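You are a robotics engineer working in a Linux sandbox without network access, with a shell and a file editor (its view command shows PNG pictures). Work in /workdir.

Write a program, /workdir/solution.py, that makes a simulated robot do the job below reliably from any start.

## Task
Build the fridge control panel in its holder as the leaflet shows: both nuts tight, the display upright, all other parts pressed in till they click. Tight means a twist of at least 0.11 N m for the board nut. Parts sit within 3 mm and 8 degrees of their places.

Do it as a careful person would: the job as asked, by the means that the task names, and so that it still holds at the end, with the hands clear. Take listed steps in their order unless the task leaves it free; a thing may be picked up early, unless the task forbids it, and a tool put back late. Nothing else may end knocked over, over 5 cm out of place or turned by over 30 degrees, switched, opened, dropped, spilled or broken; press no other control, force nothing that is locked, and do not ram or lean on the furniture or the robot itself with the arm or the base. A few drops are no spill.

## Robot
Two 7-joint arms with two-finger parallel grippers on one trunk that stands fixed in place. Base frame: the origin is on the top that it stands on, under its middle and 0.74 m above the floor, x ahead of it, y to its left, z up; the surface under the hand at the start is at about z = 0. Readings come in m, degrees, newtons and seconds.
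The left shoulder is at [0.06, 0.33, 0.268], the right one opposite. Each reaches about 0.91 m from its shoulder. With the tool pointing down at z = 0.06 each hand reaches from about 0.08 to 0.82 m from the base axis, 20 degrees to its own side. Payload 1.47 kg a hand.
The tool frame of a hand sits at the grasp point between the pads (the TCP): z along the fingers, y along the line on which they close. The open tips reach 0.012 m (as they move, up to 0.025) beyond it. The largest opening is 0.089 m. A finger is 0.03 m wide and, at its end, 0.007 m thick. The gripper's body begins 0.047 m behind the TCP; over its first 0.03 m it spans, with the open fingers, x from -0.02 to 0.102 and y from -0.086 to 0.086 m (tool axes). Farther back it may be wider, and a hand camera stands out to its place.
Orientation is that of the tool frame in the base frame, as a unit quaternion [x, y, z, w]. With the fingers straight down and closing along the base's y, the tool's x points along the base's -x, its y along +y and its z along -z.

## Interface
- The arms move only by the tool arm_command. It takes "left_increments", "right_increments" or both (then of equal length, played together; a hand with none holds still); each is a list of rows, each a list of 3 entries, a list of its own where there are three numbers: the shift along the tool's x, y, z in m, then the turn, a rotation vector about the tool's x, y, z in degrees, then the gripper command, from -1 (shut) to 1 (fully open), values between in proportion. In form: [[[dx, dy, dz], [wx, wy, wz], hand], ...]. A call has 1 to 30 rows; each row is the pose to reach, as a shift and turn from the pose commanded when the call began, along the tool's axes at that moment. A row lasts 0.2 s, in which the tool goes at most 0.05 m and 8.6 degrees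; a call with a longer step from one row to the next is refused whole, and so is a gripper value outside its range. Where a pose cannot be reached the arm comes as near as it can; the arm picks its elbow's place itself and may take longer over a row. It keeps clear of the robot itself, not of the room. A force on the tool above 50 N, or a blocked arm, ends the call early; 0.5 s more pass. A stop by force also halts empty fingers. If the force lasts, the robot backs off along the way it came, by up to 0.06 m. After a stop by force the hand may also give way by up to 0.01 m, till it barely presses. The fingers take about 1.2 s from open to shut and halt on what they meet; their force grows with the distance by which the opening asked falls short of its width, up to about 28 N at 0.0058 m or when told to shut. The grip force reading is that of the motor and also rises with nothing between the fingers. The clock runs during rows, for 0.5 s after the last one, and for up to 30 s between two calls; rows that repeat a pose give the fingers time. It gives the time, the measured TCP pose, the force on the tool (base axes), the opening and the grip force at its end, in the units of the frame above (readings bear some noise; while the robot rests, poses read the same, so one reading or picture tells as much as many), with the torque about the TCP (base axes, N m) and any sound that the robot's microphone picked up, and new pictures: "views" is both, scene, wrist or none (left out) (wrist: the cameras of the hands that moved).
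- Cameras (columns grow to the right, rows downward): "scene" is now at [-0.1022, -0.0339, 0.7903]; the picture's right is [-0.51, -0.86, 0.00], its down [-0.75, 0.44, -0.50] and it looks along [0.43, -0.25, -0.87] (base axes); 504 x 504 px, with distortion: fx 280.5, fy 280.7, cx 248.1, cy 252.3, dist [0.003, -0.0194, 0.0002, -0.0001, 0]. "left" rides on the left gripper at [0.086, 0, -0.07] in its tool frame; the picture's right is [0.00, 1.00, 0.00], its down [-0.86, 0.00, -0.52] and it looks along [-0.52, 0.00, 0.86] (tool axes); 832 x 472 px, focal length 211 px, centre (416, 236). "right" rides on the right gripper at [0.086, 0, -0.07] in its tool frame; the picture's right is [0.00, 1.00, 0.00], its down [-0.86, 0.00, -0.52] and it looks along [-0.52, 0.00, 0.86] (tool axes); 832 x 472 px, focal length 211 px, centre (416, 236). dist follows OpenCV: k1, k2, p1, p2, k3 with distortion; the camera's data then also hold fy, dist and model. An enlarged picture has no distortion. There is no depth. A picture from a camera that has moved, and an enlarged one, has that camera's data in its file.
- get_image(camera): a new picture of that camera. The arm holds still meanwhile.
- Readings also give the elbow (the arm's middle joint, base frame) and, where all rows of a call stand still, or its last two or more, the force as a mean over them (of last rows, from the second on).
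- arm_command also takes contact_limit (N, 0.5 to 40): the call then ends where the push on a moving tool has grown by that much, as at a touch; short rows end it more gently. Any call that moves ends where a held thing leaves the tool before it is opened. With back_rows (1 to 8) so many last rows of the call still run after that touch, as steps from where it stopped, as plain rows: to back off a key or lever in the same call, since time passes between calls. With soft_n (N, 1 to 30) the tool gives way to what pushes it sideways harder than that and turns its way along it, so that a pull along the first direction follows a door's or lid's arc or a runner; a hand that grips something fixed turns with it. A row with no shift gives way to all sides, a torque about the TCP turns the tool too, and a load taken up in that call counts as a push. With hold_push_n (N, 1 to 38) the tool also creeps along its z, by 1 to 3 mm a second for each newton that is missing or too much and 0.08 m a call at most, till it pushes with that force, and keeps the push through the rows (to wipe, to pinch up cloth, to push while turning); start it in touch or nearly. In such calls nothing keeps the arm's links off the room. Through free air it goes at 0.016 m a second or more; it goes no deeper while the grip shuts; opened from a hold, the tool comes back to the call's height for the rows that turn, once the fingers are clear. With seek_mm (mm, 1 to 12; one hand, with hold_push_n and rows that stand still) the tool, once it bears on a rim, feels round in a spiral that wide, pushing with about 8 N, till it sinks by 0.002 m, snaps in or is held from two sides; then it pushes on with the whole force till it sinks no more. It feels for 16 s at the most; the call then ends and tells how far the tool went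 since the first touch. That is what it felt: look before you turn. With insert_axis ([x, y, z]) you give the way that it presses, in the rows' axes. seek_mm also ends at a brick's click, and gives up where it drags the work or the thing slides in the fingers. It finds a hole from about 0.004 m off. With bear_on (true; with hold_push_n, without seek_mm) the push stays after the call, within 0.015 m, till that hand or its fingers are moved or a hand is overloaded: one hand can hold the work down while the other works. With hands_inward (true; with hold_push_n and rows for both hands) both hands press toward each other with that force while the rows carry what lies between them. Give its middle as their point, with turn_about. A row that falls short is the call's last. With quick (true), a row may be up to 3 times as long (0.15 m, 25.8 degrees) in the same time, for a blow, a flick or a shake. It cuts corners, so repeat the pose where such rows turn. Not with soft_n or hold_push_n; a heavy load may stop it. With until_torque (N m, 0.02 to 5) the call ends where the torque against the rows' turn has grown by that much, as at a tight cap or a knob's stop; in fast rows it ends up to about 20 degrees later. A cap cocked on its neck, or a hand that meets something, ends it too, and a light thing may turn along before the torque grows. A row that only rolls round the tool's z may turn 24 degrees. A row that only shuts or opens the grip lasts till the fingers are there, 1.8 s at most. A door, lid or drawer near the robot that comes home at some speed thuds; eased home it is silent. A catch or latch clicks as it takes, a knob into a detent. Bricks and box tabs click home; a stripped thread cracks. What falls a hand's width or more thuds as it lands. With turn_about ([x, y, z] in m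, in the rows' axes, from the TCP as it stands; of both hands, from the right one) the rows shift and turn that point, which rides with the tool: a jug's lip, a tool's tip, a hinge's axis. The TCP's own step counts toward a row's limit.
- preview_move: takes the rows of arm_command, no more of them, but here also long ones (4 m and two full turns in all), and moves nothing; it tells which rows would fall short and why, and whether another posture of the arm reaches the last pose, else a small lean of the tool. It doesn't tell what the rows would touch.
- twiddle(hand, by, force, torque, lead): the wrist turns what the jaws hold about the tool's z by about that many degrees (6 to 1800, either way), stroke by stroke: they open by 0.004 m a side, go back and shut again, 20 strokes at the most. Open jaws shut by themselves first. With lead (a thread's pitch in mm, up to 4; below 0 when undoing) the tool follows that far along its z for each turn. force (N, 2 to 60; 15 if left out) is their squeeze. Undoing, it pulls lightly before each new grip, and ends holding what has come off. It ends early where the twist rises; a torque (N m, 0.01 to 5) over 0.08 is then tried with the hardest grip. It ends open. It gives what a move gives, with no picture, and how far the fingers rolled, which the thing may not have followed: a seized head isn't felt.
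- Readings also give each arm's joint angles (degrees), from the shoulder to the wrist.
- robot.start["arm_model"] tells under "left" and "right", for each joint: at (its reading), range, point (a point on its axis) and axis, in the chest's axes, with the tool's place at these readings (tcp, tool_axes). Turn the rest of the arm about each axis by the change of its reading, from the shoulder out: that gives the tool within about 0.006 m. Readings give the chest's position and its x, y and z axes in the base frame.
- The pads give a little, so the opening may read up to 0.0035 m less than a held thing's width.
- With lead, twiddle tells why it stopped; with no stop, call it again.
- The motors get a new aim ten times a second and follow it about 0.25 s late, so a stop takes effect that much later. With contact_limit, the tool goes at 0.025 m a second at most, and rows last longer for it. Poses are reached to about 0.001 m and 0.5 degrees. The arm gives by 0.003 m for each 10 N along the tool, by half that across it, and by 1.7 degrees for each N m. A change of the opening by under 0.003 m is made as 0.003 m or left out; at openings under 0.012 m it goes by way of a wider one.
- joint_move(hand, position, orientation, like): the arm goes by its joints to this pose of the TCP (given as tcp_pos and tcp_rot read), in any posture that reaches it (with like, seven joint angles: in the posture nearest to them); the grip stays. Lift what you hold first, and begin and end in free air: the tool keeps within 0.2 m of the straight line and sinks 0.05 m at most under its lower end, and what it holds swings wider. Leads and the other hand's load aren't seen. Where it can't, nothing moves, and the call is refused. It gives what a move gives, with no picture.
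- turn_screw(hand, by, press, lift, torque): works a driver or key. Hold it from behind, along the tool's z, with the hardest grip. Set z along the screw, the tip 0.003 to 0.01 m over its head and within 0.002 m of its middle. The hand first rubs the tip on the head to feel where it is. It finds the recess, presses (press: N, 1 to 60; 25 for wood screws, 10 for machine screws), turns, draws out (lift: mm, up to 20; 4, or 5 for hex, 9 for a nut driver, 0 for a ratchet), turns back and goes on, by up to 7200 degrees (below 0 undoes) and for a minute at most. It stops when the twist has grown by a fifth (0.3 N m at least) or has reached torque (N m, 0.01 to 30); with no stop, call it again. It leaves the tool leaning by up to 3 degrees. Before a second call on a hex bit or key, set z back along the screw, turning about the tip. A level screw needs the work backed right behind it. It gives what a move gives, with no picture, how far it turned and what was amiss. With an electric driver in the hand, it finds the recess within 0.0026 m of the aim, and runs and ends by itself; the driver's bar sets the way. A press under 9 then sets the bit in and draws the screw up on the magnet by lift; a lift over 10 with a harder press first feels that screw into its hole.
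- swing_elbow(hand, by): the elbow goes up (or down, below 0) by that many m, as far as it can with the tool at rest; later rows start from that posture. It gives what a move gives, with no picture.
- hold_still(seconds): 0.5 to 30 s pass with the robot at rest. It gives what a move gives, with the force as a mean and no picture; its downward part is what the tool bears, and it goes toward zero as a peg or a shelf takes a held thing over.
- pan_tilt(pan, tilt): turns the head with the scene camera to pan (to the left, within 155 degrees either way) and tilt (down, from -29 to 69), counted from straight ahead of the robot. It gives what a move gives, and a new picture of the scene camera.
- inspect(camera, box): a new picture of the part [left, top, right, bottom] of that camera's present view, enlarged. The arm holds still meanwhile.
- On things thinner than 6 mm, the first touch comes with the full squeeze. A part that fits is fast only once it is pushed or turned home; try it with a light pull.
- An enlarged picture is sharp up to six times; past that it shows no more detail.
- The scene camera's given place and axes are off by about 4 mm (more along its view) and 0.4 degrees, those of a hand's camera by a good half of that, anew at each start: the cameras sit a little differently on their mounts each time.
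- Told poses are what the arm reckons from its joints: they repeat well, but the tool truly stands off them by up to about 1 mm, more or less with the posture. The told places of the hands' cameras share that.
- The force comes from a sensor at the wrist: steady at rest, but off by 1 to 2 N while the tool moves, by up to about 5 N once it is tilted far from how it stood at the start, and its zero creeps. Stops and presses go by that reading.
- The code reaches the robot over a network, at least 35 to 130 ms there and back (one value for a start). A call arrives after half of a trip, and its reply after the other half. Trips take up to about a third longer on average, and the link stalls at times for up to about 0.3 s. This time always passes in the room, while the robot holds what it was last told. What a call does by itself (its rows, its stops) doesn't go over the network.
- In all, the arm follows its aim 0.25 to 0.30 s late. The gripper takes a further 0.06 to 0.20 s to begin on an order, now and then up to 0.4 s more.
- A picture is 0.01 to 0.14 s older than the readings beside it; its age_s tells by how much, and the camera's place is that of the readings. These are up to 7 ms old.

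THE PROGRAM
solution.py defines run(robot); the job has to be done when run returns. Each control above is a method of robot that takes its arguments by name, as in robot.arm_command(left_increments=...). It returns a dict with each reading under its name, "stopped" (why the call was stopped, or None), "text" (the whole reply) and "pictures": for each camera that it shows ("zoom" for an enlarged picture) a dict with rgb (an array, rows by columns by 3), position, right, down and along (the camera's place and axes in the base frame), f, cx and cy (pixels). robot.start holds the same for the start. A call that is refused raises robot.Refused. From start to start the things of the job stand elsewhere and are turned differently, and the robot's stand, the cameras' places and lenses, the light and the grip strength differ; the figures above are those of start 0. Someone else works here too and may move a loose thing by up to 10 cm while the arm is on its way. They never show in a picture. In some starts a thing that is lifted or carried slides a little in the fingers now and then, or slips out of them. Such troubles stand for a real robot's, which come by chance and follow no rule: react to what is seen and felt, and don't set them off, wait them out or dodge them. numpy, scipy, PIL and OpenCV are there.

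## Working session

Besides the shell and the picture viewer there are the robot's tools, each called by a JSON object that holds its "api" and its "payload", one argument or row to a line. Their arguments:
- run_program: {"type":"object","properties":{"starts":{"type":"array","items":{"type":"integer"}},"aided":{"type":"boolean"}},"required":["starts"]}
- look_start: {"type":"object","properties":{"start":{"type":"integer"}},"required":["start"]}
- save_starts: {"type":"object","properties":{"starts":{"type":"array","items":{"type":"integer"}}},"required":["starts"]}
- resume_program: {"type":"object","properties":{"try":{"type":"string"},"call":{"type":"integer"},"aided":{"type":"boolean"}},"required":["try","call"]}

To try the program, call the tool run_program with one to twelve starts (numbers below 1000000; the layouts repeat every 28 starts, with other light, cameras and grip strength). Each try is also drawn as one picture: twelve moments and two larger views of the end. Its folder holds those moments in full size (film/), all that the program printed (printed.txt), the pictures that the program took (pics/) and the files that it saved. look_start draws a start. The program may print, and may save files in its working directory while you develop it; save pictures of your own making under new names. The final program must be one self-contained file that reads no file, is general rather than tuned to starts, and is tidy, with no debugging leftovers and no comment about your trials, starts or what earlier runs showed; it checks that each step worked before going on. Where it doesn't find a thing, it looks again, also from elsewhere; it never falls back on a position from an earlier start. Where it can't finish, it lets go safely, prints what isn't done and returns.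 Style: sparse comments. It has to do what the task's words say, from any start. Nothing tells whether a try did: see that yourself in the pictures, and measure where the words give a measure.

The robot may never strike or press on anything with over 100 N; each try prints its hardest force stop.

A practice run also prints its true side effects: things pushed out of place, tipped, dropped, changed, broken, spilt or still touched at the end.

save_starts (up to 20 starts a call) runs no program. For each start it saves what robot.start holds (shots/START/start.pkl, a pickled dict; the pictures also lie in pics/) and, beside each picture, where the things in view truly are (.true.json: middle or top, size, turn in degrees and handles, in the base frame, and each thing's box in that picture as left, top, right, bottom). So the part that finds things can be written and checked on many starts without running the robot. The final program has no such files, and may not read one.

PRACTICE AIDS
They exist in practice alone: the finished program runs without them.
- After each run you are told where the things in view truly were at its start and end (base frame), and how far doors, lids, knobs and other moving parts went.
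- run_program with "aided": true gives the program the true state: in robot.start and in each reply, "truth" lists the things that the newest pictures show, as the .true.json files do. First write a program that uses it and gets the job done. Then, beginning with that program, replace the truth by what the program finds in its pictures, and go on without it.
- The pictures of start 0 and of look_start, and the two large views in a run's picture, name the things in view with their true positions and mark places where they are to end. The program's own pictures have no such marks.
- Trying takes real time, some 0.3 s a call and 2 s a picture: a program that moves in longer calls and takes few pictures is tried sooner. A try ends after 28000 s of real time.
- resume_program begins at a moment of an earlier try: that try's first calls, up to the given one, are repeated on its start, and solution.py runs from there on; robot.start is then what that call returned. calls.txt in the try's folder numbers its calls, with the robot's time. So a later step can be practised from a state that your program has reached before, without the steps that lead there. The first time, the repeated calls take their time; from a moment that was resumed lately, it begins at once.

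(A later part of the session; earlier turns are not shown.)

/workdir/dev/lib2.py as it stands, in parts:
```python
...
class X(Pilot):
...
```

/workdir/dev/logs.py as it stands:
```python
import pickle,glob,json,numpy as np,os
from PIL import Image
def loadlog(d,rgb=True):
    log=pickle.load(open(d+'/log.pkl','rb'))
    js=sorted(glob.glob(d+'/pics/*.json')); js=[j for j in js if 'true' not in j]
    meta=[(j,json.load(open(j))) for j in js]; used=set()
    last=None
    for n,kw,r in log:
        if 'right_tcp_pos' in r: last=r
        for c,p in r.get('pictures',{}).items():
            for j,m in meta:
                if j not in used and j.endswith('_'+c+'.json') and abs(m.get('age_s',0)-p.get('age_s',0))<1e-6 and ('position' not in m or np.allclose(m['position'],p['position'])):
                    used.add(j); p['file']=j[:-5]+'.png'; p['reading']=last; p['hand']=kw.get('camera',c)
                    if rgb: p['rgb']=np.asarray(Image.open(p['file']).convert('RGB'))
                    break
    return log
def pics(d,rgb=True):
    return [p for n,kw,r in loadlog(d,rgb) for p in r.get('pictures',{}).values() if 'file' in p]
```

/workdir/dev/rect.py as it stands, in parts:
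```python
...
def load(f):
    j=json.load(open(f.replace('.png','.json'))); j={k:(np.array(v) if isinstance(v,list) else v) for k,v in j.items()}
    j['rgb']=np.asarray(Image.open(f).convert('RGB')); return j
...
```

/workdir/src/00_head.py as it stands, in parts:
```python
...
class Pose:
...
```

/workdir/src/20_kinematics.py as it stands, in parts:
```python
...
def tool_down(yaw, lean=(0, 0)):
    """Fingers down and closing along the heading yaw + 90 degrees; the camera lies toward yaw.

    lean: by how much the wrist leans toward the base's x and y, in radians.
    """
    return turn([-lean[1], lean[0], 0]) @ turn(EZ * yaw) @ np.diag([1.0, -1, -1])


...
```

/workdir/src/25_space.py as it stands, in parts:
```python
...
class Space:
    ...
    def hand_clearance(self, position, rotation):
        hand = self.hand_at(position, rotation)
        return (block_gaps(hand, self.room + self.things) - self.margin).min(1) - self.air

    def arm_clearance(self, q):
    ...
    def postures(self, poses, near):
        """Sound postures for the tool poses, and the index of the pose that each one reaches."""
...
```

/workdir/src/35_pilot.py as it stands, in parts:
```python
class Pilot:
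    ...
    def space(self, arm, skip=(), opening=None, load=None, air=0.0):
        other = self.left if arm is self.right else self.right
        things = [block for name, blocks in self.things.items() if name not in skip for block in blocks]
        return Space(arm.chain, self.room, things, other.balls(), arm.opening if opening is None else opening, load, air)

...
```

```bash
cd /workdir; cat src/00_head.py src/10_fit.py
```

```text
"""Builds the fridge control panel: board, nuts, fuse, buzzer, relay, display, cover, key caps."""
import itertools
from dataclasses import dataclass

import cv2
import numpy as np
from scipy.sparse.csgraph import dijkstra
from scipy.spatial.transform import Rotation

MM = 0.001
EX, EY, EZ = np.eye(3)


class Trouble(Exception):
    """A step did not work; it may be tried again."""


class Refusal(Trouble):
    """The robot did not take a call."""


class GiveUp(Exception):
    """The job cannot be finished."""


# ---------------------------------------------------------------- geometry

def turn(vector):
    return Rotation.from_rotvec(vector).as_matrix()


def turn_vector(matrix):
    return Rotation.from_matrix(matrix).as_rotvec()


def unit(vector):
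    return vector / np.linalg.norm(vector, axis=-1, keepdims=True)


def wrap(angle, period=2 * np.pi):
    return (angle + period / 2) % period - period / 2


class Pose:
    def __init__(self, p=(0, 0, 0), R=None):
        self.p = np.array(p, float)
        self.R = np.eye(3) if R is None else np.array(R, float)

    @staticmethod
    def flat(x, y, z, yaw):
        return Pose((x, y, z), turn(EZ * yaw))

    def __matmul__(self, other):
        return Pose(self.p + self.R @ other.p, self.R @ other.R)

    def __call__(self, points):
        return np.asarray(points) @ self.R.T + self.p

    def inv(self):
        return Pose(-self.R.T @ self.p, self.R.T)

    def shifted(self, by):
        return Pose(self.p + by, self.R)

    def nudged(self, step):
        return Pose(self.p + step[:3], turn(step[3:6]) @ self.R)

    def step_to(self, other):
        return np.r_[other.p - self.p, turn_vector(other.R @ self.R.T)]

    @property
    def yaw(self):
        return np.arctan2(self.R[1, 0], self.R[0, 0])

    @property
    def tilt(self):
        return np.arccos(np.clip(self.R[2, 2], -1, 1))


# ---------------------------------------------------------------- edge models and their fit to pictures

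BRIGHT = np.array([1, 1, 1]) / 3
RED = np.array([1, -0.5, -0.5])
GREEN = np.array([-0.5, 1, -0.5])
BLUE = np.array([-0.7, -0.3, 1])
YELLOW = np.array([0.5, 0.5, -1])
ORANGE = np.array([1, 0, -1])
ANY = np.zeros(3)


def rectangle(x, y, length, width):
    return np.array([x, y]) + np.array([[-1, -1], [1, -1], [1, 1], [-1, 1]]) * [length / 2, width / 2]


def circle(x, y, diameter, corners=36):
    angle = np.arange(corners) * 2 * np.pi / corners
    return np.array([x, y]) + np.c_[np.cos(angle), np.sin(angle)] * diameter / 2


class Shape:
    """Edges and hiding solids of a thing, given in mm.

    Each edge point has a tangent, a direction that points into the thing, the colour that grows
    in that direction, and the normals of the two faces that meet there.
    """

    def __init__(self, spacing=2.0):
        self.spacing = spacing
        self.rows = []
        self.solids = []

    def line(self, a, b, inward, colour=ANY, faces=(EZ, EZ), outline=False, tag=0):
        a, b = np.asarray(a, float), np.asarray(b, float)
        count = max(1, int(round(np.linalg.norm(b - a) / self.spacing)))
        for share in (np.arange(count) + 0.5) / count:
            self.rows.append(np.r_[(a + share * (b - a)) * MM, unit(b - a), inward, colour, *faces, outline, tag])
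        return self

    def patch(self, polygon, z, colour=ANY, tag=0):
        """A flat mark; its corners run counter-clockwise."""
        for a, b in zip(polygon, np.roll(polygon, -1, 0)):
            self.line(np.r_[a, z], np.r_[b, z], np.cross(EZ, unit(np.r_[b - a, 0])), colour, tag=tag)
        return self

    def solid(self, polygon, low, high):
        out = np.cross(unit(np.c_[np.roll(polygon, -1, 0) - polygon, np.zeros(len(polygon))]), EZ)
        self.solids.append((np.vstack([out, EZ, -EZ]), np.r_[(out[:, :2] * polygon).sum(1), high, -low] * MM))
        return out

    def prism(self, polygon, low, high, colour=ANY, foot=True, creases=False, tag=0):
        """A convex upright solid: its outline in its colour, and its inner edges if asked."""
        out = self.solid(polygon, low, high)
        for a, b, side, before in zip(polygon, np.roll(polygon, -1, 0), out, np.roll(out, 1, 0)):
            self.line(np.r_[a, high], np.r_[b, high], -side - EZ, colour, (side, EZ), not creases, tag)
            if foot:
                self.line(np.r_[a, low], np.r_[b, low], EZ - side, colour, (side, -EZ), True, tag)
            self.line(np.r_[a, low], np.r_[a, high], -side - before, colour, (side, before), True, tag)
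        return self

    def done(self):
        rows = np.array(self.rows)
        self.points, self.tangents, self.inward, self.colour, self.face_a, self.face_b = np.split(rows[:, :18], 6, 1)
        self.outline, self.tag = rows[:, 18] > 0, rows[:, 19].astype(int)
        return self

    def hides(self, eye, points, slack=0.6 * MM):
        hidden = np.zeros(len(points), bool)
        rays = points - eye
        end = 1 - slack / np.linalg.norm(rays, axis=1)
        for normals, offsets in self.solids:
            rate = rays @ normals.T
            rate[np.abs(rate) < 1e-12] = 1e-12
            at = (offsets - 0.15 * MM - normals @ eye) / rate
            enter = np.where(rate < 0, at, 0).max(1)
            leave = np.where(rate > 0, at, 1).min(1)
            hidden |= enter < np.minimum(leave, end)
        return hidden

    def seen_from(self, eye):
        """Indices of the edge points in sight, and their colours."""
        rays = eye - self.points
        a, b = (rays * self.face_a).sum(1) > 0, (rays * self.face_b).sum(1) > 0
        index = np.flatnonzero((a != b) | (a & b & ~self.outline))
        index = index[~self.hides(eye, self.points[index])]
        crease = (a & b & (self.face_a != self.face_b).any(1))[index]
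        return index, np.where(crease[:, None], 0, self.colour[index])


class View:
    """A picture with the corrected pose of its camera and what the hand hides in it."""

    def __init__(self, picture, mount=np.zeros(6), tint=None, tool=None, screens=()):
        axes = np.c_[picture['right'], picture['down'], picture['along']]
        self.told = Pose(picture['position'], Rotation.from_matrix(axes).as_matrix())
        self.camera = self.told @ Pose().nudged(mount)
        self.f = picture['f']
        self.centre = np.array([picture['cx'], picture['cy']]) - 0.5
        self.tool, self.screens = tool, list(screens)
        self.rgb = picture['rgb']
        self.size = np.array(self.rgb.shape[1::-1])
        self.tint = grey_tint(self.rgb) if tint is None else tint
        self.image = cv2.GaussianBlur((self.rgb / self.tint).astype(np.float32), (0, 0), 0.8)

    def project(self, points, camera=None):
        camera = camera or self.camera
        local = (np.asarray(points) - camera.p) @ camera.R
        return self.centre + self.f * local[..., :2] / np.maximum(local[..., 2:], 1e-4)

    def on_plane(self, pixels, z):
        pixels = np.asarray(pixels, float)
        rays = np.concatenate([(pixels - self.centre) / self.f, np.ones_like(pixels[..., :1])], -1) @ self.camera.R.T
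        return self.camera.p + rays * (z - self.camera.p[2]) / np.minimum(rays[..., 2:], -1e-3)

    def shows(self, points, border=3):
        points = np.asarray(points)
        pixels = self.project(points)
        seen = ((pixels > border) & (pixels < self.size - border)).all(-1)
        for shape, pose in self.screens:
            back = pose.inv()
            seen[seen] = ~shape.hides(back(self.camera.p), back(points[seen]))
        return seen

    def sample(self, pixels):
        flat = np.asarray(pixels, np.float32).reshape(len(pixels), -1, 2)
        values = cv2.remap(self.image, flat, None, cv2.INTER_LINEAR, borderMode=cv2.BORDER_REPLICATE)
        return values.reshape(*np.shape(pixels)[:-1], 3)


def grey_tint(rgb):
    """The colour cast, from the many grey pixels of a picture."""
    pixels = cv2.blur(rgb, (5, 5))[::5, ::5].reshape(-1, 3) + 1.0
    pixels = pixels[pixels.mean(1) >= np.percentile(pixels.mean(1), 40)]
    shares = pixels / pixels.mean(1, keepdims=True)
    tint = np.median(shares, 0)
    for width in (0.1, 0.05, 0.03):
        weight = np.exp(-((shares - tint) ** 2).sum(1) / width ** 2) + 1e-12
        tint = weight @ shares / weight.sum()
    return tint


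class Sighting:
    """The edge points of one shape in one view, and the picture's contrast across each of them."""

    def __init__(self, view, shape, place, x, reach):
        self.view, self.place = view, place
        pose, camera = place(x, view)
        index, colour = shape.seen_from(pose.inv()(camera.p))
        keep = view.shows(pose(shape.points[index]))
        self.index, colour = index[keep], colour[keep]
        self.points, self.tag = shape.points[self.index], shape.tag[self.index]
        self.origin = self.pixels(x)
        along = unit(view.project(pose(self.points + 0.2 * MM * shape.tangents[self.index]), camera) - self.origin + 1e-9)
        inward = view.project(pose(self.points + 0.2 * MM * shape.inward[self.index]), camera) - self.origin
        self.normal = along[:, ::-1] * [1, -1]
        self.normal *= np.where((self.normal * inward).sum(1) < 0, -1, 1)[:, None]
        self.pixel = np.maximum((pose(self.points) - camera.p) @ camera.R[:, 2], 0.02) / view.f
        self.steps = int(np.clip(reach / self.pixel.min(), 2, 90)) + 3 if len(self.index) else 3
        self.contrast = np.zeros((len(self.index), 2 * self.steps - 1))
        if len(self.index):
            self.contrast = self.profile(along, colour, shape.spacing * MM)

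    def profile(self, along, colour, spacing):
        across = np.arange(-self.steps, self.steps + 1)[:, None, None] * self.normal[:, None, None]
        width = np.clip(0.4 * spacing / self.pixel, 0.7, 4)[:, None] * np.linspace(-1, 1, 5)
        spots = self.origin[:, None, None] + across + (width[..., None] * along[:, None])[:, None]
        values = self.view.sample(spots).mean(2)
        level = cv2.blur(values.mean(2), (9, 1))[:, 1:-1] + 25
        slope = (values[:, 2:] - values[:, :-2]) / level[..., None]
        signed = (slope * colour[:, None]).sum(2)
        return np.where(colour.any(1)[:, None], np.maximum(signed, 0), np.sqrt((slope ** 2).mean(2)))

    def pixels(self, x):
        pose, camera = self.place(x, self.view)
        return self.view.project(pose(self.points), camera)

    def offsets(self, x):
        return ((self.pixels(x) - self.origin) * self.normal).sum(1)

    def slopes(self, x):
        here = self.offsets(x)
        return np.array([self.offsets(x + step) - here for step in np.eye(len(x)) * 1e-5]).T / 1e-5

    def support(self, offsets, blur):
        votes = self.contrast / (self.contrast + 0.06)
        votes = cv2.GaussianBlur(votes.astype(np.float32), (0, 1), blur, sigmaY=1e-3)
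        column = np.clip(np.rint(offsets).astype(int) + self.steps - 1, 0, votes.shape[1] - 1)
        return votes[np.arange(len(votes)), column].sum(-1)

    def peaks(self, reach):
        """Offset of the nearest clear edge from each point, and a weight for it."""
        at = np.arange(self.contrast.shape[1]) - self.steps + 1
        c = self.contrast
        top = np.pad((c[:, 1:-1] >= c[:, :-2]) & (c[:, 1:-1] > c[:, 2:]), ((0, 0), (1, 1)))
        width = np.maximum(reach / self.pixel, 1.5)[:, None]
        best = np.clip((top * c * np.exp(-(at / width) ** 2)).argmax(1), 1, len(at) - 2)
        rows = np.arange(len(c))
        left, middle, right = c[rows, best - 1], c[rows, best], c[rows, best + 1]
        shift = np.clip(0.5 * (left - right) / np.minimum(left - 2 * middle + right, -1e-6), -0.5, 0.5)
        return at[best] + shift, top[rows, best] * middle ** 2 / (middle ** 2 + 0.04 ** 2)


@dataclass
class Fit:
    x: np.ndarray
    score: float
    count: int
    sightings: list
    hits: list

    def share(self, tag):
        hits = np.concatenate([hit[s.tag == tag] for s, hit in zip(self.sightings, self.hits)] + [[]])
        return hits.mean() if len(hits) else 0.0


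def fit_edges(items, x, spread, search=None, reach=(1.2 * MM, 0.7 * MM, 0.5 * MM)):
    """Fits parameters x so that shapes lie on the edges of pictures.

    items: (view, shape, place), where place(x, view) gives the poses of shape and camera.
    spread: how far each parameter may be off. search: (span, step) of each, for a first grid search.
    """
    prior = np.array(x, float)
    x = prior.copy()

    def sight(far):
        return [s for s in (Sighting(*item, x, far) for item in items) if len(s.index)]

    if search is not None:
        axes = [np.linspace(-span, span, 2 * int(round(span / step)) + 1) for span, step in search]
        grid = np.array(list(itertools.product(*axes)))
        votes = np.zeros(len(grid))
        for probe, item in ((Sighting(*item, x, 0), item) for item in items):
            if len(probe.index):
                slopes = probe.slopes(x)
                far = (np.abs(slopes) @ [span for span, _ in search] * probe.pixel).max()
                blur = max(0.35 * np.median(np.abs(slopes) @ [step * (span > 0) for span, step in search]), 0.6)
                sighting = Sighting(*item, x, far)
                for part in np.array_split(np.arange(len(grid)), len(grid) // 1500 + 1):
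                    votes[part] += sighting.support(grid[part] @ slopes.T, blur)
        x = x + grid[np.argmax(votes * (1 - 0.02 * ((grid / spread) ** 2).mean(1)))]
    sightings, hits = [], []
    for far in reach:
        sightings = sight(far)
        if not sightings:
            return Fit(x, 0.0, 0, [], [])
        found, strength = (np.concatenate(v) for v in zip(*(s.peaks(far) for s in sightings)))
        pixel = np.concatenate([s.pixel for s in sightings])
        noise = np.maximum(0.3 * far / pixel, 0.6)
        slopes = np.vstack([s.slopes(x) for s in sightings])
        step = np.zeros(len(x))
        for _ in range(6):
            miss = found - slopes @ step
            weight = 0.3 * strength / (noise ** 2 + miss ** 2) * noise ** 2 / (noise ** 2 + 0.25 * miss ** 2)
            normal = slopes.T @ (weight[:, None] * slopes) + np.diag(1 / np.square(spread))
            step = np.linalg.solve(normal, slopes.T @ (weight * found) + (prior - x) / np.square(spread))
        x = x + step
        hit = strength * (np.abs(found - slopes @ step) < np.maximum(0.45 * MM / pixel, 1.2))
        hits = np.split(hit, np.cumsum([len(s.index) for s in sightings])[:-1])
    return Fit(x, float(hit.mean()), len(hit), sightings, hits)


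FLAT = (0, 1, 5)
LEVEL = (0, 1, 2, 5)
FREE = (0, 1, 2, 3, 4, 5)


def fit_pose(views, shape, pose, free=FLAT, spread=(0.01, 0.01, 0.2), search=None, frame=None, **more):
    """Fits a pose, which moves along and about the free axes of a frame (the base, if none)."""
    frame = frame or Pose()
    local = frame.inv() @ pose

    def posed(x):
        step = np.zeros(6)
        step[list(free)] = x
        return frame @ local.nudged(step)

    items = [(view, shape, lambda x, view: (posed(x), view.camera)) for view in views]
    fit = fit_edges(items, np.zeros(len(free)), np.array(spread), search, **more)
    return posed(fit.x), fit
```

```bash
cd /workdir; cat src/20_kinematics.py src/25_space.py
```

```text
# ---------------------------------------------------------------- the arms' reach and their clearance

ARM_BALLS = np.array([  # link, centre from the shoulder with all joints at zero, radius
    (0, 0, 0, -.25, .066), (0, 0, 0, -.19, .052), (0, 0, 0, -.13, .052), (1, 0, 0, -.07, .052), (1, 0, 0, 0, .058),
    (1, 0, .04, 0, .055), (2, 0, .09, 0, .052), (2, 0, .1, .06, .042), (2, 0, .09, .12, .048), (2, 0, .04, .125, .052),
    (2, 0, 0, .135, .055), (2, 0, 0, .185, .048), (3, 0, 0, .235, .048), (3, 0, 0, .293, .05),
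    (3, .0525, 0, .293, .053), (3, .0525, -.04, .293, .05), (4, .0525, -.068, .293, .052), (4, .02, -.072, .345, .046),
    (4, -.025, -.068, .4, .052), (4, -.025, -.035, .405, .05), (4, -.025, 0, .405, .053), (4, -.025, 0, .46, .043),
    (5, -.025, 0, .51, .043), (5, -.025, -.02, .555, .043), (5, -.025, -.05, .595, .037), (5, -.025, -.05, .6355, .045),
    (6, -.025, 0, .6355, .045), (6, -.065, 0, .6355, .046), (6, -.101, 0, .635, .046), (6, -.101, 0, .67, .043)])
HAND_BALLS = np.array([  # in the tool frame
    (0, 0, -.17, .052), (0, 0, -.13, .042), (0, .018, -.095, .036), (0, -.018, -.095, .036), (0, .027, -.065, .024),
    (0, -.027, -.065, .024), (0, 0, -.065, .024), (-.043, 0, -.099, .027), (.091, 0, -.082, .021), (.06, 0, -.102, .012)])


def tip_depth(opening):
    """How far the finger tips reach beyond the TCP."""
    return np.sqrt(0.055 ** 2 - ((opening - 0.018) / 2) ** 2) - 0.0299


def hand_balls(opening):
    finger = [(x, .0035, -z, .0035) for x in (-.0115, -.004, .004, .0115) for z in (.0035, .009)]
    finger += [(x, .0055, -z, .0055) for x in (-.0095, 0, .0095) for z in (.016, .024, .032)]
    finger += [(0, .011, -.046, .013), (0, .022, -.057, .013), (0, .03, -.068, .013)]
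    finger = np.array(finger) + [0, opening / 2, tip_depth(opening), 0]
    return np.vstack([HAND_BALLS, finger, finger * [1, -1, 1, 1]])


def tool_down(yaw, lean=(0, 0)):
    """Fingers down and closing along the heading yaw + 90 degrees; the camera lies toward yaw.

    lean: by how much the wrist leans toward the base's x and y, in radians.
    """
    return turn([-lean[1], lean[0], 0]) @ turn(EZ * yaw) @ np.diag([1.0, -1, -1])


class Chain:
    """Kinematics of one arm, for many postures at once."""

    def __init__(self, start, side):
        model = start['arm_model'][side]
        chest = Pose(start['chest position'], np.array(start['chest axes']).T)
        self.points, self.axes = chest(model['point']), unit(np.array(model['axis']) @ chest.R.T)
        self.tool = chest @ Pose(model['tcp'], Rotation.from_matrix(np.array(model['tool_axes']).T).as_matrix())
        self.limits = np.radians(model['range']).T + [[0.04], [-0.04]]
        self.limits[1, 3] += 0.03
        self.zero = np.radians(model['at'])
        R, p = (v[0] for v in self.links(np.zeros((1, 7))))
        self.shoulder = self.points[1]
        self.link = ARM_BALLS[:, 0].astype(int)
        self.centres = np.einsum('nji,nj->ni', R[self.link], self.shoulder + ARM_BALLS[:, 1:4] - p[self.link])

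    def links(self, q):
        turns = turn(((q - self.zero)[..., None] * self.axes).reshape(-1, 3)).reshape(len(q), 7, 3, 3)
        R, p = np.empty((len(q), 8, 3, 3)), np.zeros((len(q), 8, 3))
        R[:, 0] = np.eye(3)
        for j, point in enumerate(self.points):
            R[:, j + 1] = R[:, j] @ turns[:, j]
            p[:, j + 1] = p[:, j] + R[:, j] @ point - R[:, j + 1] @ point
        return R, p

    def tcp(self, q):
        R, p = self.links(q)
        return R[:, 7] @ self.tool.p + p[:, 7], R[:, 7] @ self.tool.R

    def balls(self, q):
        R, p = self.links(q)
        centres = np.einsum('knij,nj->kni', R[:, self.link], self.centres) + p[:, self.link]
        return np.concatenate([centres, np.broadcast_to(ARM_BALLS[:, 4:], (len(q), len(self.link), 1))], 2)

    def reach(self, q, position, rotation, rounds=4):
        """Postures near q for the tool poses, what they miss by, and the way in which the elbow is free."""
        for count in range(rounds + 1):
            R, p = self.links(q)
            tcp = R[:, 7] @ self.tool.p + p[:, 7]
            miss = np.c_[position - tcp, 0.3 * turn_vector(rotation @ (R[:, 7] @ self.tool.R).transpose(0, 2, 1))]
            axes = np.einsum('knij,nj->kni', R[:, :7], self.axes)
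            points = np.einsum('knij,nj->kni', R[:, :7], self.points) + p[:, :7]
            rates = np.concatenate([np.cross(axes, tcp[:, None] - points), 0.3 * axes], 2)
            if count == rounds:
                return q, np.linalg.norm(miss, axis=1), np.linalg.svd(rates)[0][:, :, 6]
            step = (rates @ np.linalg.solve(rates.transpose(0, 2, 1) @ rates + 2e-5 * np.eye(6), miss[..., None]))[..., 0]
            q = np.clip(q + step * 0.5 / np.maximum(np.abs(step).max(1, keepdims=True), 0.5), *self.limits)


@dataclass
class Block:
    """A box to keep clear of."""
    pose: Pose
    half: np.ndarray

    @staticmethod
    def between(low, high, frame=Pose()):
        return Block(frame @ Pose(np.add(low, high) / 2), np.subtract(high, low) / 2)

    def balls(self):
        radius = max(np.sort(self.half)[1], 0.004)
        counts = np.ceil(self.half / radius).astype(int)
        axes = [np.linspace(-1, 1, n + (n > 1)) * max(h - radius, 0) for h, n in zip(self.half, counts)]
        centres = self.pose(list(itertools.product(*axes)))
        return np.c_[centres, np.full(len(centres), radius)]


def block_gaps(balls, blocks):
    """For each ball, its gap to the nearest block."""
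    flat = balls.reshape(-1, 4)
    low, high = flat[:, :3].min(0), flat[:, :3].max(0)
    gaps = np.full(len(flat), 0.2)
    for block in blocks:
        extent = np.abs(block.pose.R) @ block.half + 0.12
        if (block.pose.p + extent > low).all() and (block.pose.p - extent < high).all():
            beyond = np.abs((flat[:, :3] - block.pose.p) @ block.pose.R) - block.half
            outside = np.maximum(beyond, 0)
            distance = np.sqrt(np.einsum('ij,ij->i', outside, outside))
            inside = distance == 0
            distance[inside] = beyond[inside].max(1)
            gaps = np.minimum(gaps, distance - flat[:, 3])
    return gaps.reshape(balls.shape[:-1])


def ball_gaps(a, b):
    products = a[..., :3] @ np.swapaxes(b[..., :3], -1, -2)
    squares = (a[..., :3] ** 2).sum(-1)[..., None] + (b[..., :3] ** 2).sum(-1)[..., None, :] - 2 * products
    return (np.sqrt(np.maximum(squares, 0)) - a[..., 3:] - b[..., None, :, 3]).min((-1, -2))


class Space:
    """The free space of one arm with a given hand opening and load."""
    WEIGHTS = np.array([1, 1, 0.8, 0.8, 0.5, 0.5, 0.2])

    def __init__(self, chain, room, things, other, opening, load=None, air=0.0):
        self.chain, self.room, self.things, self.other, self.air = chain, room, things, other, air
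        self.hand = hand_balls(opening) if load is None else np.vstack([hand_balls(opening), load])
        self.margin = np.where(np.arange(len(self.hand)) < len(HAND_BALLS), 0.006, 0.001)

    def hand_at(self, position, rotation):
        centres = np.einsum('kij,nj->kni', rotation, self.hand[:, :3]) + position[:, None]
        return np.concatenate([centres, np.broadcast_to(self.hand[:, 3:], (*centres.shape[:2], 1))], 2)

    def hand_clearance(self, position, rotation):
        hand = self.hand_at(position, rotation)
        return (block_gaps(hand, self.room + self.things) - self.margin).min(1) - self.air

    def arm_clearance(self, q):
        arm, hand, link = self.chain.balls(q), self.hand_at(*self.chain.tcp(q)), self.chain.link
        body = hand[:, :len(HAND_BALLS)]
        return np.min([block_gaps(arm[:, link >= 2], self.room).min(1) - 0.014,
                       ball_gaps(np.concatenate([arm, hand[:, ::2]], 1), self.other) - 0.03,
                       ball_gaps(hand, arm[:, link <= 3]) - 0.004 - self.air,
                       ball_gaps(body, arm[:, link <= 3]) - 0.022,
                       ball_gaps(arm[:, link >= 5], arm[:, link <= 2]) - 0.022,
                       ball_gaps(arm[:, link == 4], arm[:, link <= 1]) - 0.008,
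                       ball_gaps(body, arm[:, link == 4]) - 0.008], 0)

    def clearance(self, q):
        return np.minimum(self.arm_clearance(q), self.hand_clearance(*self.chain.tcp(q)))

    def strain(self, q):
        """How awkward postures are: near things, near joint limits, or with the elbow far out."""
        slack = np.minimum(q - self.chain.limits[0], self.chain.limits[1] - q)
        return ((np.maximum(0.03 - self.arm_clearance(q), 0) / 0.02) ** 2
                + (np.maximum(0.3 - slack, 0) ** 2).sum(1) * 6 + 0.1 * np.sin(q[:, 4]) ** 2 + 0.02 * q[:, 2] ** 2)

    def eased(self, q, position, rotation, steps=(0.12,)):
        """Postures for the tool poses near q, with the elbow swung to where it has more room."""
        q, miss, free = self.chain.reach(q, position, rotation)
        for step in steps:
            tries = np.clip(q + np.array([0, step, -step])[:, None, None] * free, *self.chain.limits).reshape(-1, 7)
            tries, miss, free = self.chain.reach(tries, np.tile(position, (3, 1)), np.tile(rotation, (3, 1, 1)), 2)
            best = (self.strain(tries) + 2000 * miss).reshape(3, -1).argmin(0) * len(q) + np.arange(len(q))
            q, miss, free = tries[best], miss[best], free[best]
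        return q, miss < 0.3 * MM

    def postures(self, poses, near):
        """Sound postures for the tool poses, and the index of the pose that each one reaches."""
        if not poses:
            return np.zeros((0, 7)), np.zeros(0, int)
        chain = self.chain
        seeds = [(out, lean, -out, 2.3, roll, pitch, 0)
                 for out, lean in ((0, 0), (-1, 0.4), (1, 0.4), (-1, -0.5), (1, -0.5))
                 for roll, pitch in ((0, 0.7), (2.6, -0.5), (-2.6, -0.5))]
        index = np.repeat(np.arange(len(poses)), len(seeds) + 1)
        position, rotation = np.array([pose.p for pose in poses])[index], np.array([pose.R for pose in poses])[index]
        offset = position - chain.shoulder
        q = np.tile(np.vstack([seeds, near]), (len(poses), 1))
        q[:, 0] += np.arctan2(offset[:, 1], offset[:, 0]) * chain.axes[0, 2]
        q[len(seeds)::len(seeds) + 1] = near
        for rounds in (0, 3, 3):
            q = chain.reach(q, position, rotation, rounds)[0]
            left = chain.tcp(q)[1].transpose(0, 2, 1) @ rotation
            roll = np.arctan2(left[:, 1, 0] - left[:, 0, 1], left[:, 0, 0] + left[:, 1, 1])
            q[:, 6] = np.clip(wrap(q[:, 6] + roll * np.sign(chain.axes[6] @ chain.tool.R[:, 2])), *chain.limits[:, 6])
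        q, miss, _ = chain.reach(q, position, rotation, 6)
        near_enough = miss < 0.01
        if not near_enough.any():
            return np.zeros((0, 7)), np.zeros(0, int)
        q, reached = self.eased(q[near_enough], position[near_enough], rotation[near_enough], (0.3, 0.3, 0.15))
        sound = reached & (self.clearance(q) > 0)
        return q[sound], index[near_enough][sound]

    def distance(self, a, b):
        return np.linalg.norm((a - b) * self.WEIGHTS, axis=-1)

    def passable(self, a, b, least=0.0):
        count = int(self.distance(a, b) / 0.025) + 2
        q = a + np.linspace(0, 1, count + 1)[1:, None] * (b - a)
        return all(self.clearance(part).min() >= least for part in (q[::-6], q))

    def route(self, start, goal, generator):
        """Postures from start to goal with free straight joint moves between them, or None."""
        least = min(0.0, self.clearance(np.array([start, goal])).min() - 0.5 * MM)
        if self.passable(start, goal, least):
            return [goal]
        nodes = np.array([start, goal])
        blocked, free = {(0, 1)}, set()
        for scatter in (0.1, 0.2, 0.35, 0.5, 0.8):
            share = np.clip(generator.uniform(-0.2, 1.2, (200, 1)), 0, 1)
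            fresh = start + share * (goal - start) + generator.normal(0, scatter, (200, 7))
            fresh = np.clip(fresh, *self.chain.limits)
            nodes = np.vstack([nodes, fresh[self.clearance(fresh) > 0.008][:60]])
            lengths = self.distance(nodes[:, None], nodes) + 0.15
            for _ in range(40):
                for i, j in blocked:
                    lengths[i, j] = lengths[j, i] = 0
                before = dijkstra(lengths ** 1.3, indices=1, return_predecessors=True)[1]
                if before[0] < 0:
                    break
                path = [0]
                while path[-1] != 1:
                    path.append(before[path[-1]])
                for edge in zip(path, path[1:]):
                    if edge not in free and not self.passable(*nodes[list(edge)], least if min(edge) < 2 else 0.0):
                        blocked.add(edge)
                        break
                    free.add(edge)
                else:
                    return list(nodes[path[1:]])
        return None

    def follow(self, start, paths):
        """Postures along equally long lists of tool poses, and whether each list can be followed."""
        q = np.array(np.broadcast_to(start, (len(paths), 7)))
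        least = np.minimum(0.0, self.clearance(q) - 0.5 * MM)
        sound, track = np.ones(len(paths), bool), []
        for poses in zip(*paths):
            after, reached = self.eased(q, np.array([pose.p for pose in poses]), np.array([pose.R for pose in poses]))
            sound &= reached & (self.clearance(after) >= least) & (self.distance(q, after) < 0.6)
            q = after
            track.append(q)
        return np.stack(track, 1), sound
```

```bash
cd /workdir; cat src/30_arm.py src/35_pilot.py dev/lib2.py dev/e7.py dev/logwrap.py dev/build.sh
```

```text
# ---------------------------------------------------------------- driving an arm

FULL_OPENING = 0.0887


def straight(start, end, step=0.04, angle=0.12):
    """Evenly spaced poses after start, up to end."""
    change = start.step_to(end)
    count = int(max(np.linalg.norm(change[:3]) / step, np.linalg.norm(change[3:]) / angle)) + 1
    return [start.nudged(change * k / count) for k in range(1, count + 1)]


class Link:
    """The robot and its newest readings."""

    def __init__(self, robot):
        self.robot, self.readings = robot, dict(robot.start)

    def call(self, name, **arguments):
        try:
            reply = getattr(self.robot, name)(**arguments)
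        except self.robot.Refused as refusal:
            raise Refusal(f'{name} was refused: {refusal}') from None
        self.readings.update(reply)
        return reply


class Arm:
    def __init__(self, link, side):
        self.link, self.side = link, side
        self.chain = Chain(link.robot.start, side)
        self.grip = self.opening
        self.mount, self.tint = np.zeros(6), None

    def reading(self, name):
        return np.array(self.link.readings[f'{self.side}_{name}'])

    @property
    def tool(self):
        return Pose(self.reading('tcp_pos'), Rotation.from_quat(self.reading('tcp_rot')).as_matrix())

    @property
    def joints(self):
        return np.radians(self.reading('joint angles'))

    @property
    def opening(self):
        return float(self.reading('opening'))

    def balls(self):
        hand = hand_balls(self.opening)
        return np.vstack([self.chain.balls(self.joints[None])[0], np.c_[self.tool(hand[:, :3]), hand[:, 3]]])

    def play(self, poses, **options):
        """Runs through tool poses, which count from the measured pose."""
        back = self.tool.inv()
        command = float(np.clip(2 * self.grip / FULL_OPENING - 1, -1, 1))
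        rows = [[step.p.tolist(), np.degrees(turn_vector(step.R)).tolist(), command]
                for step in (back @ pose for pose in poses)]
        return self.link.call('arm_command', **{f'{self.side}_increments': rows}, **options)

    def move(self, pose, step=0.02, **options):
        distance = np.linalg.norm(pose.p - self.tool.p)
        return self.play(straight(self.tool, pose, max(step, distance / 29)), **options)

    def shift(self, by, step=0.02, **options):
        return self.move(self.tool.shifted(by), step, **options)

    def rest(self, rows=2, **options):
        return self.play([self.tool] * rows, **options)

        self.grip = opening
        self.rest(3)

    def swing(self, posture):
        """Goes to a posture by the joints."""
        position, rotation = (v[0] for v in self.chain.tcp(posture[None]))
        reply = self.link.call('joint_move', hand=self.side, position=position.tolist(),
                               orientation=Rotation.from_matrix(rotation).as_quat().tolist(),
                               like=np.degrees(posture).tolist())
        if reply['stopped']:
            raise Trouble(f'the {self.side} arm was stopped on its way')


class Pilot:
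    """Moves the arms clear of the room, the things on the bench and each other."""

    def __init__(self, robot):
        self.link = Link(robot)
        self.left, self.right = Arm(self.link, 'left'), Arm(self.link, 'right')
        self.random = np.random.default_rng(1)
        self.room, self.things = [], {}

    def space(self, arm, skip=(), opening=None, load=None, air=0.0):
        other = self.left if arm is self.right else self.right
        things = [block for name, blocks in self.things.items() if name not in skip for block in blocks]
        return Space(arm.chain, self.room, things, other.balls(), arm.opening if opening is None else opening, load, air)

    def drive(self, arm, space, postures):
        """Goes through postures; tells whether the way stayed free."""
        for posture in postures:
            begin = arm.joints
            count = int(space.distance(begin, posture) / 0.6) + 1
            for k in range(1, count + 1):
                aim = begin + (posture - begin) * k / count
                if not space.passable(arm.joints, aim, min(0, *space.clearance(np.array([arm.joints, aim]))) - 3 * MM):
                    return False
                arm.swing(aim)
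        return True

    def travel(self, arm, space, goals):
        """Goes to the first of the postures to which there is a way; returns its index."""
        for index, goal in enumerate(goals[:6]):
            for _ in range(3):
                route = space.route(arm.joints, goal, self.random)
                if route is None:
                    break
                try:
                    if self.drive(arm, space, route):
                        return index
                except Refusal:
                    break
        raise Trouble(f'no free way for the {arm.side} arm')

    def go(self, arm, poses, **surroundings):
        """Goes to one of the tool poses."""
        space = self.space(arm, **{'air': 0.008, **surroundings})
        postures, index = space.postures(poses, arm.joints)
        if not len(postures):
            raise Trouble(f'out of reach of the {arm.side} arm')
        order = np.argsort(space.strain(postures) + 0.5 * space.distance(postures, arm.joints))
        return poses[index[order[self.travel(arm, space, postures[order])]]]

np.set_printoptions(precision=1,suppress=True,linewidth=200)
class X(Pilot):
    def __init__(s,robot,hy):
        for k in MODEL: robot.start.setdefault(k,MODEL[k])
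        Pilot.__init__(s,robot); s.a=s.right; s.T={}; s.hy=hy; s.H=Pose.flat(.315,hy,0,-np.pi/2)
        s.room=[Block.between((-1,-2,-1),(2,2,0)),Block.between((-2,-3,-1),(2,hy-.35,2)),Block.between((-.15,-.035,0),(0.0,.035,.9)),Block.between((.15,hy+.42,0),(1,1,.15)),Block.between((.3,hy+.29,0),(.5,1,.05))]
        s.room.append(Block.between((0,-.3,0),(.05,.7,.297),Pose((.55,hy,0),turn(EY*np.radians(27)))))
        s.things={'all':[Block.between((0.1,-1,0),(.6,1,.04))]}
        call=s.link.call
        def c(name,**k):
            r=call(name,**k); s.note(r); return r
        s.link.call=c; s.note(robot.start)
        if s.a.reading('gripper_force')>5: s.a.grip=0
    def note(s,r):
        if 'right_tcp_pos' in r: s.last=r
        for t in r.get('truth') or []:
            n=t['name']
            if n=='board nut':
                L=s.T.setdefault('nuts',[]); L[:]=[q for q in L if np.linalg.norm(np.array(q['centre'])-t['centre'])>0.01]+[t]; s.fresh=[u for u in r['truth'] if u['name']==n]
            else: s.T[n]=t
    def say(s,tag):
        r=s.last; h=s.a.side; T=s.a.tool
        extra=[l for l in r['text'].split('\n') if l.split(':')[0] not in r or 'sound' in l]
        extra=[l[:260] for l in extra if 'joints allow' not in l and not l.startswith(('truth','stops so far','hardest','stopped'))]
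        print(f"{tag:10s} t{r['time']} uvz{s.H.inv()(T.p)*1e3} lean{np.degrees(T.R[:2,2])} F{r[h+'_contact_force']} M{r[h+'_moment']} o{r[h+'_opening']*1e3:.1f} g{r[h+'_gripper_force']}",(r['stopped'] or '')[:70],' | '.join(extra))
    def tr(s,*names):
        for n in names:
            for t in (s.fresh if n=='nuts' else [s.T[n]]): print('     truth',t['name'],s.H.inv()(t['centre'])*1e3,t.get('yaw'),t.get('tilt'),t.get('foot_top_z'))
    def exact(s,pose,n=3):
        s.a.move(pose)
        for k in range(n):
            e=s.a.tool.step_to(pose)
            if np.abs(e[:2]).max()<0.00055 and np.abs(e[3:]).max()<0.005: break
            s.a.move(pose)
        return s.a.tool.step_to(pose)
    def shot(s,k=2.0,at=(0,0,.03)):
        q=np.array([[0,1,0],[-.856,0,-.517],[-.517,0,.856]])@(np.array(at)-[.0856,0,-.0715]); u,v=np.array([416,236])+211*q[:2]/q[2]; w,h=416/k,236/k
        u=min(max(u,w),832-w); v=min(max(v,h),472-h)
        return s.link.call('inspect',camera=s.a.side,box=[int(round(x)) for x in (u-w,v-h,u+w,v+h)])
    def down(s,d,limit=4,tag='down',step=.001):
        s.a.shift(-EZ*d,step,contact_limit=limit); s.say(tag)
    def dz(s,d,step=.01): s.a.shift(EZ*d,step)
    def pick(s,c,yaws,w,ztip,extra=.012,dx=0):
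        s.a.set_grip(w+extra)
        P=s.go(s.a,[Pose((c[0],c[1],.085),tool_down(np.radians(y)))@Pose((dx,0,0)) for y in yaws]); s.shot(3)
        s.exact(Pose((*P.p[:2],ztip+tip_depth(w)+.022),P.R)); s.shot(3)
        s.down(s.a.tool.p[2]-ztip-tip_depth(w),6,step=.004); s.a.set_grip(0); s.say('grip'); s.shot(3)
        s.dz(.095-s.a.tool.p[2]); s.say('lift'); return P
    def over(s,u,v,yaw,z=.095):
        P=Pose(s.H((u*MM,v*MM,z)),tool_down(np.radians(yaw)))
        if s.a.tool.p[2]<.09: s.dz(.095-s.a.tool.p[2])
        s.go(s.a,[P]); return P

def press(b,u,v,top,yaw,forces=(10,20,30,36)):
    a=b.a; a.set_grip(0); P=Pose(b.H((u*MM,v*MM,top+tip_depth(0)+.006)),tool_down(np.radians(yaw))); b.exact(P)
    b.down(.012,3,'touch')
    for f in forces:
        r=a.rest(6,hold_push_n=f); b.say(f'push{f}')
        if 'click' in r['text']: break
    b.dz(.03)
def run(robot):
    b=X(robot,-.165); a=b.a; top=.028
    for name,c,yaws,w,zt,u,seat,h in (('buzzer',(.413,-.438),[90],.016,.008,-32,top,.017),('relay',(.301,.118),[-88],.02,.008,-62,top,.018),('number display',(.217,0),[-179],.024,.008,12,top,.018)):
        b.pick(c,yaws,w,zt); P=b.over(u+1,0,-90); b.shot(3); b.tr(name,'circuit board')
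        print(b.exact(Pose((*P.p[:2],seat+.008+zt+tip_depth(w)),P.R))*1e3); b.shot(2); b.shot(5); b.tr(name)
        b.down(.012,4,'in'); b.shot(5); b.tr(name)
        for f in (8,14):
            r=a.rest(6,hold_push_n=f); b.say(f'hold{f}'); b.shot(5); b.tr(name)
            if 'click' in r['text']: break
        b.dz(.003); a.set_grip(w+.01); b.dz(.03); b.shot(4); b.tr(name)
        if 'click' not in r['text']: press(b,u+1,0,seat+h,-90); b.shot(4); b.tr(name)
    b.dz(.02)
    b.pick((.399,-.004),[-97],.006,.0125,.012); P=b.over(-97,0,-90); b.shot(3); b.tr('fuse')
    print(b.exact(Pose((*P.p[:2],.044+tip_depth(.006)),P.R))*1e3); b.shot(2); b.shot(5); b.tr('fuse')
    b.down(.012,4,'in'); b.shot(5); b.tr('fuse')
    a.set_grip(.016); b.say('open'); b.dz(.03); b.shot(4); b.tr('fuse')
    press(b,-97,0,.042,-90); b.shot(4); b.tr('fuse')
class Logged:
    def __init__(s,robot):
        s._r=robot; s.start=robot.start; s.Refused=robot.Refused; s.log=[('start',{},s._strip(robot.start))]
    def _strip(s,r):
        o={k:v for k,v in r.items() if k!='pictures'}
        o['pictures']={c:{a:b for a,b in p.items() if a!='rgb'} for c,p in (r.get('pictures') or {}).items()}
        return o
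    def __getattr__(s,n):
        f=getattr(s._r,n)
        def g(**kw):
            try: r=f(**kw)
            except s.Refused as e:
                s.log.append((n,kw,{'refused':str(e)})); raise
            s.log.append((n,kw,s._strip(r))); return r
        return g
_run=run
def run(robot):
    import pickle
    L=Logged(robot)
    try: _run(L)
    finally: pickle.dump(L.log,open('log.pkl','wb'))
#!/bin/bash
# build.sh [extra dev files...] : solution.py = src + extras
cd /workdir; cat src/*.py "$@" > solution.py; python -m py_compile solution.py
```

{"api": "resume_program", "payload": {
  "try": "010_start6",
  "call": 29,
  "aided": true
}}

```text
start 6: the program crashed; ended at 35 s after 1 calls; force stops 0; side effects: none; picture: runs/013_start6/film.png
truly, at the start (base frame, m): circuit board middle [0.206, -0.202, 0.025], turned -93.0 degrees; board nut middle [0.343, 0.073, 0.006], turned -178.0 degrees; board nut middle [0.397, -0.254, 0.006], turned 67.0 degrees; fuse middle [0.399, -0.004, 0.015], turned -97.0 degrees; relay middle [0.301, 0.118, 0.009], turned -88.0 degrees; buzzer middle [0.413, -0.438, 0.009], turned -105.0 degrees; number display middle [0.217, 0.0, 0.009], turned -179.0 degrees; panel cover middle [0.48, -0.165, 0.017], turned -90.0 degrees; orange key cap middle [0.279, -0.449, 0.008], turned -87.0 degrees; blue key cap middle [0.127, -0.041, 0.008], turned -81.0 degrees; green key cap middle [0.382, -0.121, 0.008], turned 115.0 degrees; fuse rest middle [0.399, -0.004, 0.007], turned -97.0 degrees; panel back plate middle [0.315, -0.165, 0.026], turned -90.0 degrees; board rest middle [0.206, -0.202, 0.006], turned -93.0 degrees; leaflet middle [0.646, -0.198, 0.133], turned -85.0 degrees; dishcloth middle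 [0.391, 0.224, 0.016], its own corners [[0.37, 0.206, 0.001], [0.388, 0.119, 0.009], [0.335, 0.232, 0.035], [0.481, 0.317, 0.001]], 32% lying open
truly, at the end (base frame, m): circuit board middle [0.315, -0.166, 0.039], turned -90.0 degrees; board nut middle [0.343, 0.073, 0.006], turned -178.0 degrees; board nut middle [0.397, -0.254, 0.006], turned 67.0 degrees; fuse middle [0.399, -0.004, 0.015], turned -97.0 degrees; relay middle [0.301, 0.118, 0.009], turned -88.0 degrees; buzzer middle [0.413, -0.438, 0.009], turned -105.0 degrees; number display middle [0.217, 0.0, 0.009], turned -179.0 degrees; panel cover middle [0.48, -0.165, 0.017], turned -90.0 degrees; orange key cap middle [0.279, -0.449, 0.008], turned -87.0 degrees; blue key cap middle [0.127, -0.041, 0.008], turned -81.0 degrees; green key cap middle [0.382, -0.121, 0.008], turned 115.0 degrees; panel back plate middle [0.315, -0.165, 0.026], turned -90.0 degrees; board rest middle [0.206, -0.202, 0.006], turned -93.0 degrees; fuse rest middle [0.399, -0.004, 0.007], turned -97.0 degrees; leaflet middle [0.646, -0.198, 0.133], turned -85.0 degrees; dishcloth middle [0.391, 0.224, 0.016], its own corners [[0.37, 0.206, 0.001], [0.388, 0.119, 0.009], [0.335, 0.232, 0.035], [0.481, 0.317, 0.001]], 32% lying open
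Traceback (most recent call last):
  File "solution.py", line 846, in run
    try: _run(L)
         ~~~~^^^
  File "solution.py", line 813, in run
    b.pick(c,yaws,w,zt); P=b.over(u+1,0,-90); b.shot(3); b.tr(name,'circuit board')
    ~~~~~~^^^^^^^^^^^^^
  File "solution.py", line 794, in pick
    P=s.go(s.a,[Pose((c[0],c[1],.085),tool_down(np.radians(y)))@Pose((dx,0,0)) for y in yaws]); s.shot(3)
  File "solution.py", line 745, in go
    raise Trouble(f'out of reach of the {arm.side} arm')
<run_path>.Trouble: out of reach of the right arm
```

```bash
cd /workdir; sed -i "s/('buzzer',(.413,-.438),\[90\]/('buzzer',(.413,-.438),[0,30,60,120,150,180]/" dev/e7.py; cat > /tmp/t.py <<'E'
import sys,pickle; sys.argv=['x']
exec(open('dev/common.py').read())
exec(open('dev/model_const.py').read())
exec(open('dev/lib2.py').read())
st=pickle.load(open('shots/6/start.pkl','rb'))
class R: start=st
b=X(R,-.165)
sp=b.space(b.a,opening=.028,air=.008)
for y in range(-180,180,30):
    P=Pose((.413,-.438,.085),tool_down(np.radians(y)))
    q,i=sp.postures([P],b.a.joints)
    print(y,len(q),sp.hand_clearance(P.p[None],P.R[None]), np.degrees(q[:1]), sp.arm_clearance(q) if len(q) else '')
E
python /tmp/t.py
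```

```text
-180 3 [0.] [[-88.8 -14.1  73.5 147.9  22.1  38.4 146.5]] [0. 0. 0.]
-150 0 [-0.] [] 
-120 0 [-0.] [] 
-90 0 [-0.] [] 
-60 0 [-0.] [] 
-30 0 [-0.] [] 
0 3 [0.] [[-88.8 -14.1  73.5 147.8  22.1  38.3 -33.4]] [0. 0. 0.]
30 3 [0.] [[-88.8 -14.1  73.5 147.8  22.   38.3 -63.4]] [0. 0. 0.]
60 0 [-0.] [] 
90 0 [-0.] [] 
120 0 [-0.] [] 
150 1 [0.] [[-100.5  -37.1   84.5  144.9   49.9   51.7  156.3]] [0.]
```

```bash
cd /workdir; dev/build.sh dev/model_const.py dev/lib2.py dev/e7.py dev/logwrap.py
```

```text
(no output)
```

{"api": "resume_program", "payload": {
  "try": "010_start6",
  "call": 29,
  "aided": true
}}

```text
start 6: the program ran to its end; ended at 204 s after 154 calls; force stops 0; side effects: none; picture: runs/014_start6/film.png
truly, at the start (base frame, m): circuit board middle [0.206, -0.202, 0.025], turned -93.0 degrees; board nut middle [0.343, 0.073, 0.006], turned -178.0 degrees; board nut middle [0.397, -0.254, 0.006], turned 67.0 degrees; fuse middle [0.399, -0.004, 0.015], turned -97.0 degrees; relay middle [0.301, 0.118, 0.009], turned -88.0 degrees; buzzer middle [0.413, -0.438, 0.009], turned -105.0 degrees; number display middle [0.217, 0.0, 0.009], turned -179.0 degrees; panel cover middle [0.48, -0.165, 0.017], turned -90.0 degrees; orange key cap middle [0.279, -0.449, 0.008], turned -87.0 degrees; blue key cap middle [0.127, -0.041, 0.008], turned -81.0 degrees; green key cap middle [0.382, -0.121, 0.008], turned 115.0 degrees; fuse rest middle [0.399, -0.004, 0.007], turned -97.0 degrees; panel back plate middle [0.315, -0.165, 0.026], turned -90.0 degrees; board rest middle [0.206, -0.202, 0.006], turned -93.0 degrees; leaflet middle [0.646, -0.198, 0.133], turned -85.0 degrees; dishcloth middle [0.391, 0.224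, 0.016], its own corners [[0.37, 0.206, 0.001], [0.388, 0.119, 0.009], [0.335, 0.232, 0.035], [0.481, 0.317, 0.001]], 32% lying open
truly, at the end (base frame, m): circuit board middle [0.317, -0.164, 0.039], turned -90.0 degrees; board nut middle [0.343, 0.073, 0.006], turned -178.0 degrees; board nut middle [0.397, -0.254, 0.006], turned 67.0 degrees; fuse middle [0.398, -0.002, 0.015], turned -96.0 degrees; relay middle [0.317, -0.102, 0.04], turned -92.0 degrees; buzzer middle [0.317, -0.132, 0.038], turned -15.0 degrees; number display middle [0.317, -0.176, 0.038], turned -90.0 degrees; panel cover middle [0.48, -0.165, 0.017], turned -90.0 degrees; orange key cap middle [0.279, -0.449, 0.008], turned -87.0 degrees; blue key cap middle [0.127, -0.041, 0.008], turned -81.0 degrees; green key cap middle [0.382, -0.121, 0.008], turned 115.0 degrees; panel back plate middle [0.316, -0.164, 0.026], turned -90.0 degrees; fuse rest middle [0.398, -0.003, 0.007], turned -96.0 degrees; board rest middle [0.206, -0.202, 0.006], turned -93.0 degrees; dishcloth middle [0.391, 0.224, 0.016], its own corners [[0.37, 0.206, 0.001], [0.388, 0.119, 0.009], [0.335, 0.232, 0.035], [0.481, 0.317, 0.001]], 32% lying open; leaflet middle [0.646, -0.198, 0.133], turned -85.0 degrees
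r display [12.  1. 39.] -90.0 0 [0.03, 0.049]
     truth number display [12.  1. 40.] -90.0 0 [0.031, 0.049]
touch      t159.8 uvz[12.4  0.3 73.3] lean[ 0.1 -0.2] F[-0.5, -0.3, 0.5] M[0.03, -0.07, -0.01] o0.0 g22.0 stopped in row 5 (right hand): the force on the tool changed by as muc 
push10     t161.6 uvz[11.7  1.8 73.2] lean[ 0.3 -0.2] F[-1.7, -0.2, 9.5] M[0.05, 0.01, 0.01] o0.0 g22.0  
push20     t163.4 uvz[11.4  2.1 73.1] lean[ 0.3 -0.2] F[-6.0, -2.5, 20.7] M[-0.02, 0.13, 0.06] o0.0 g21.9  
push30     t165.2 uvz[11.7  1.8 72.1] lean[ 0.2 -0.2] F[-9.7, -4.7, 29.8] M[-0.04, 0.23, -0.01] o0.0 g21.6  
push36     t167.0 uvz[11.6  1.9 72.1] lean[ 0.1 -0.2] F[-12.2, -6.1, 36.0] M[-0.09, 0.3, 0.0] o0.0 g21.5  
     truth number display [12.  1. 38.] -90.0 0 [0.029, 0.047]
down       t178.0 uvz[-160.5   84.3   40.6] lean[-0.1  0.3] F[0.0, -0.1, 0.6] M[0.0, -0.06, -0.01] o18.0 g0.0 stopped in row 6 (right hand): the force on the tool changed by as muc 
grip       t180.1 uvz[-161.4   83.7   43.2] lean[-0.3  0. ] F[-0.2, -0.1, 1.7] M[0.0, -0.01, 0.0] o0.0 g22.6 stopped in row 3 (right hand): the held thing left the tool; the comma 
lift       t182.0 uvz[-162.2   83.9   94.7] lean[-0.2 -0.1] F[-0.2, -0.2, 0.0] M[0.02, -0.04, -0.02] o0.0 g23.0  
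     truth fuse [-163.   83.   15.] -96.0 64 [0.011, 0.019]
[ 0.   0.  -1.   1.4 -4.2  0. ]
     truth fuse [-163.   83.   15.] -96.0 64 [0.011, 0.019]
in         t187.0 uvz[-97.6   0.7  63.8] lean[-0.2 -0.1] F[-0.5, -0.4, 0.5] M[0.03, -0.06, 0.0] o0.0 g22.9 stopped in row 9 (right hand): the force on the tool changed by as muc 
     truth fuse [-163.   83.   15.] -96.0 64 [0.011, 0.019]
open       t188.6 uvz[-96.8   0.1  64.5] lean[-0.1  0.1] F[-1.2, 0.6, 2.3] M[0.07, -0.06, 0.0] o16.0 g0.0  
     truth fuse [-163.   83.   15.] -96.0 64 [0.011, 0.019]
touch      t195.4 uvz[-97.2   0.8  63.8] lean[-0.2 -0.2] F[-0.3, 0.0, 0.7] M[0.0, -0.04, -0.01] o0.0 g22.8 stopped in row 11 (right hand): the force on the tool changed by as mu 
push10     t197.2 uvz[-97.4   1.1  63.4] lean[-0.1 -0.1] F[-3.6, -1.9, 11.1] M[-0.01, 0.05, 0.0] o0.0 g21.6  
push20     t199.0 uvz[-97.4   1.1  63.3] lean[-0.2 -0.2] F[-6.7, -5.0, 20.2] M[-0.08, 0.15, -0.03] o0.0 g22.0  
push30     t200.8 uvz[-97.5   0.7  63.3] lean[-0.3 -0.2] F[-9.7, -8.4, 29.4] M[-0.13, 0.24, -0.02] o0.0 g21.8  
push36     t202.6 uvz[-97.6   0.6  63.2] lean[-0.1 -0.4] F[-11.9, -11.2, 36.0] M[-0.1, 0.31, 0.0] o0.0 g22.2  
     truth fuse [-163.   83.   15.] -96.0 64 [0.011, 0.019]
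```

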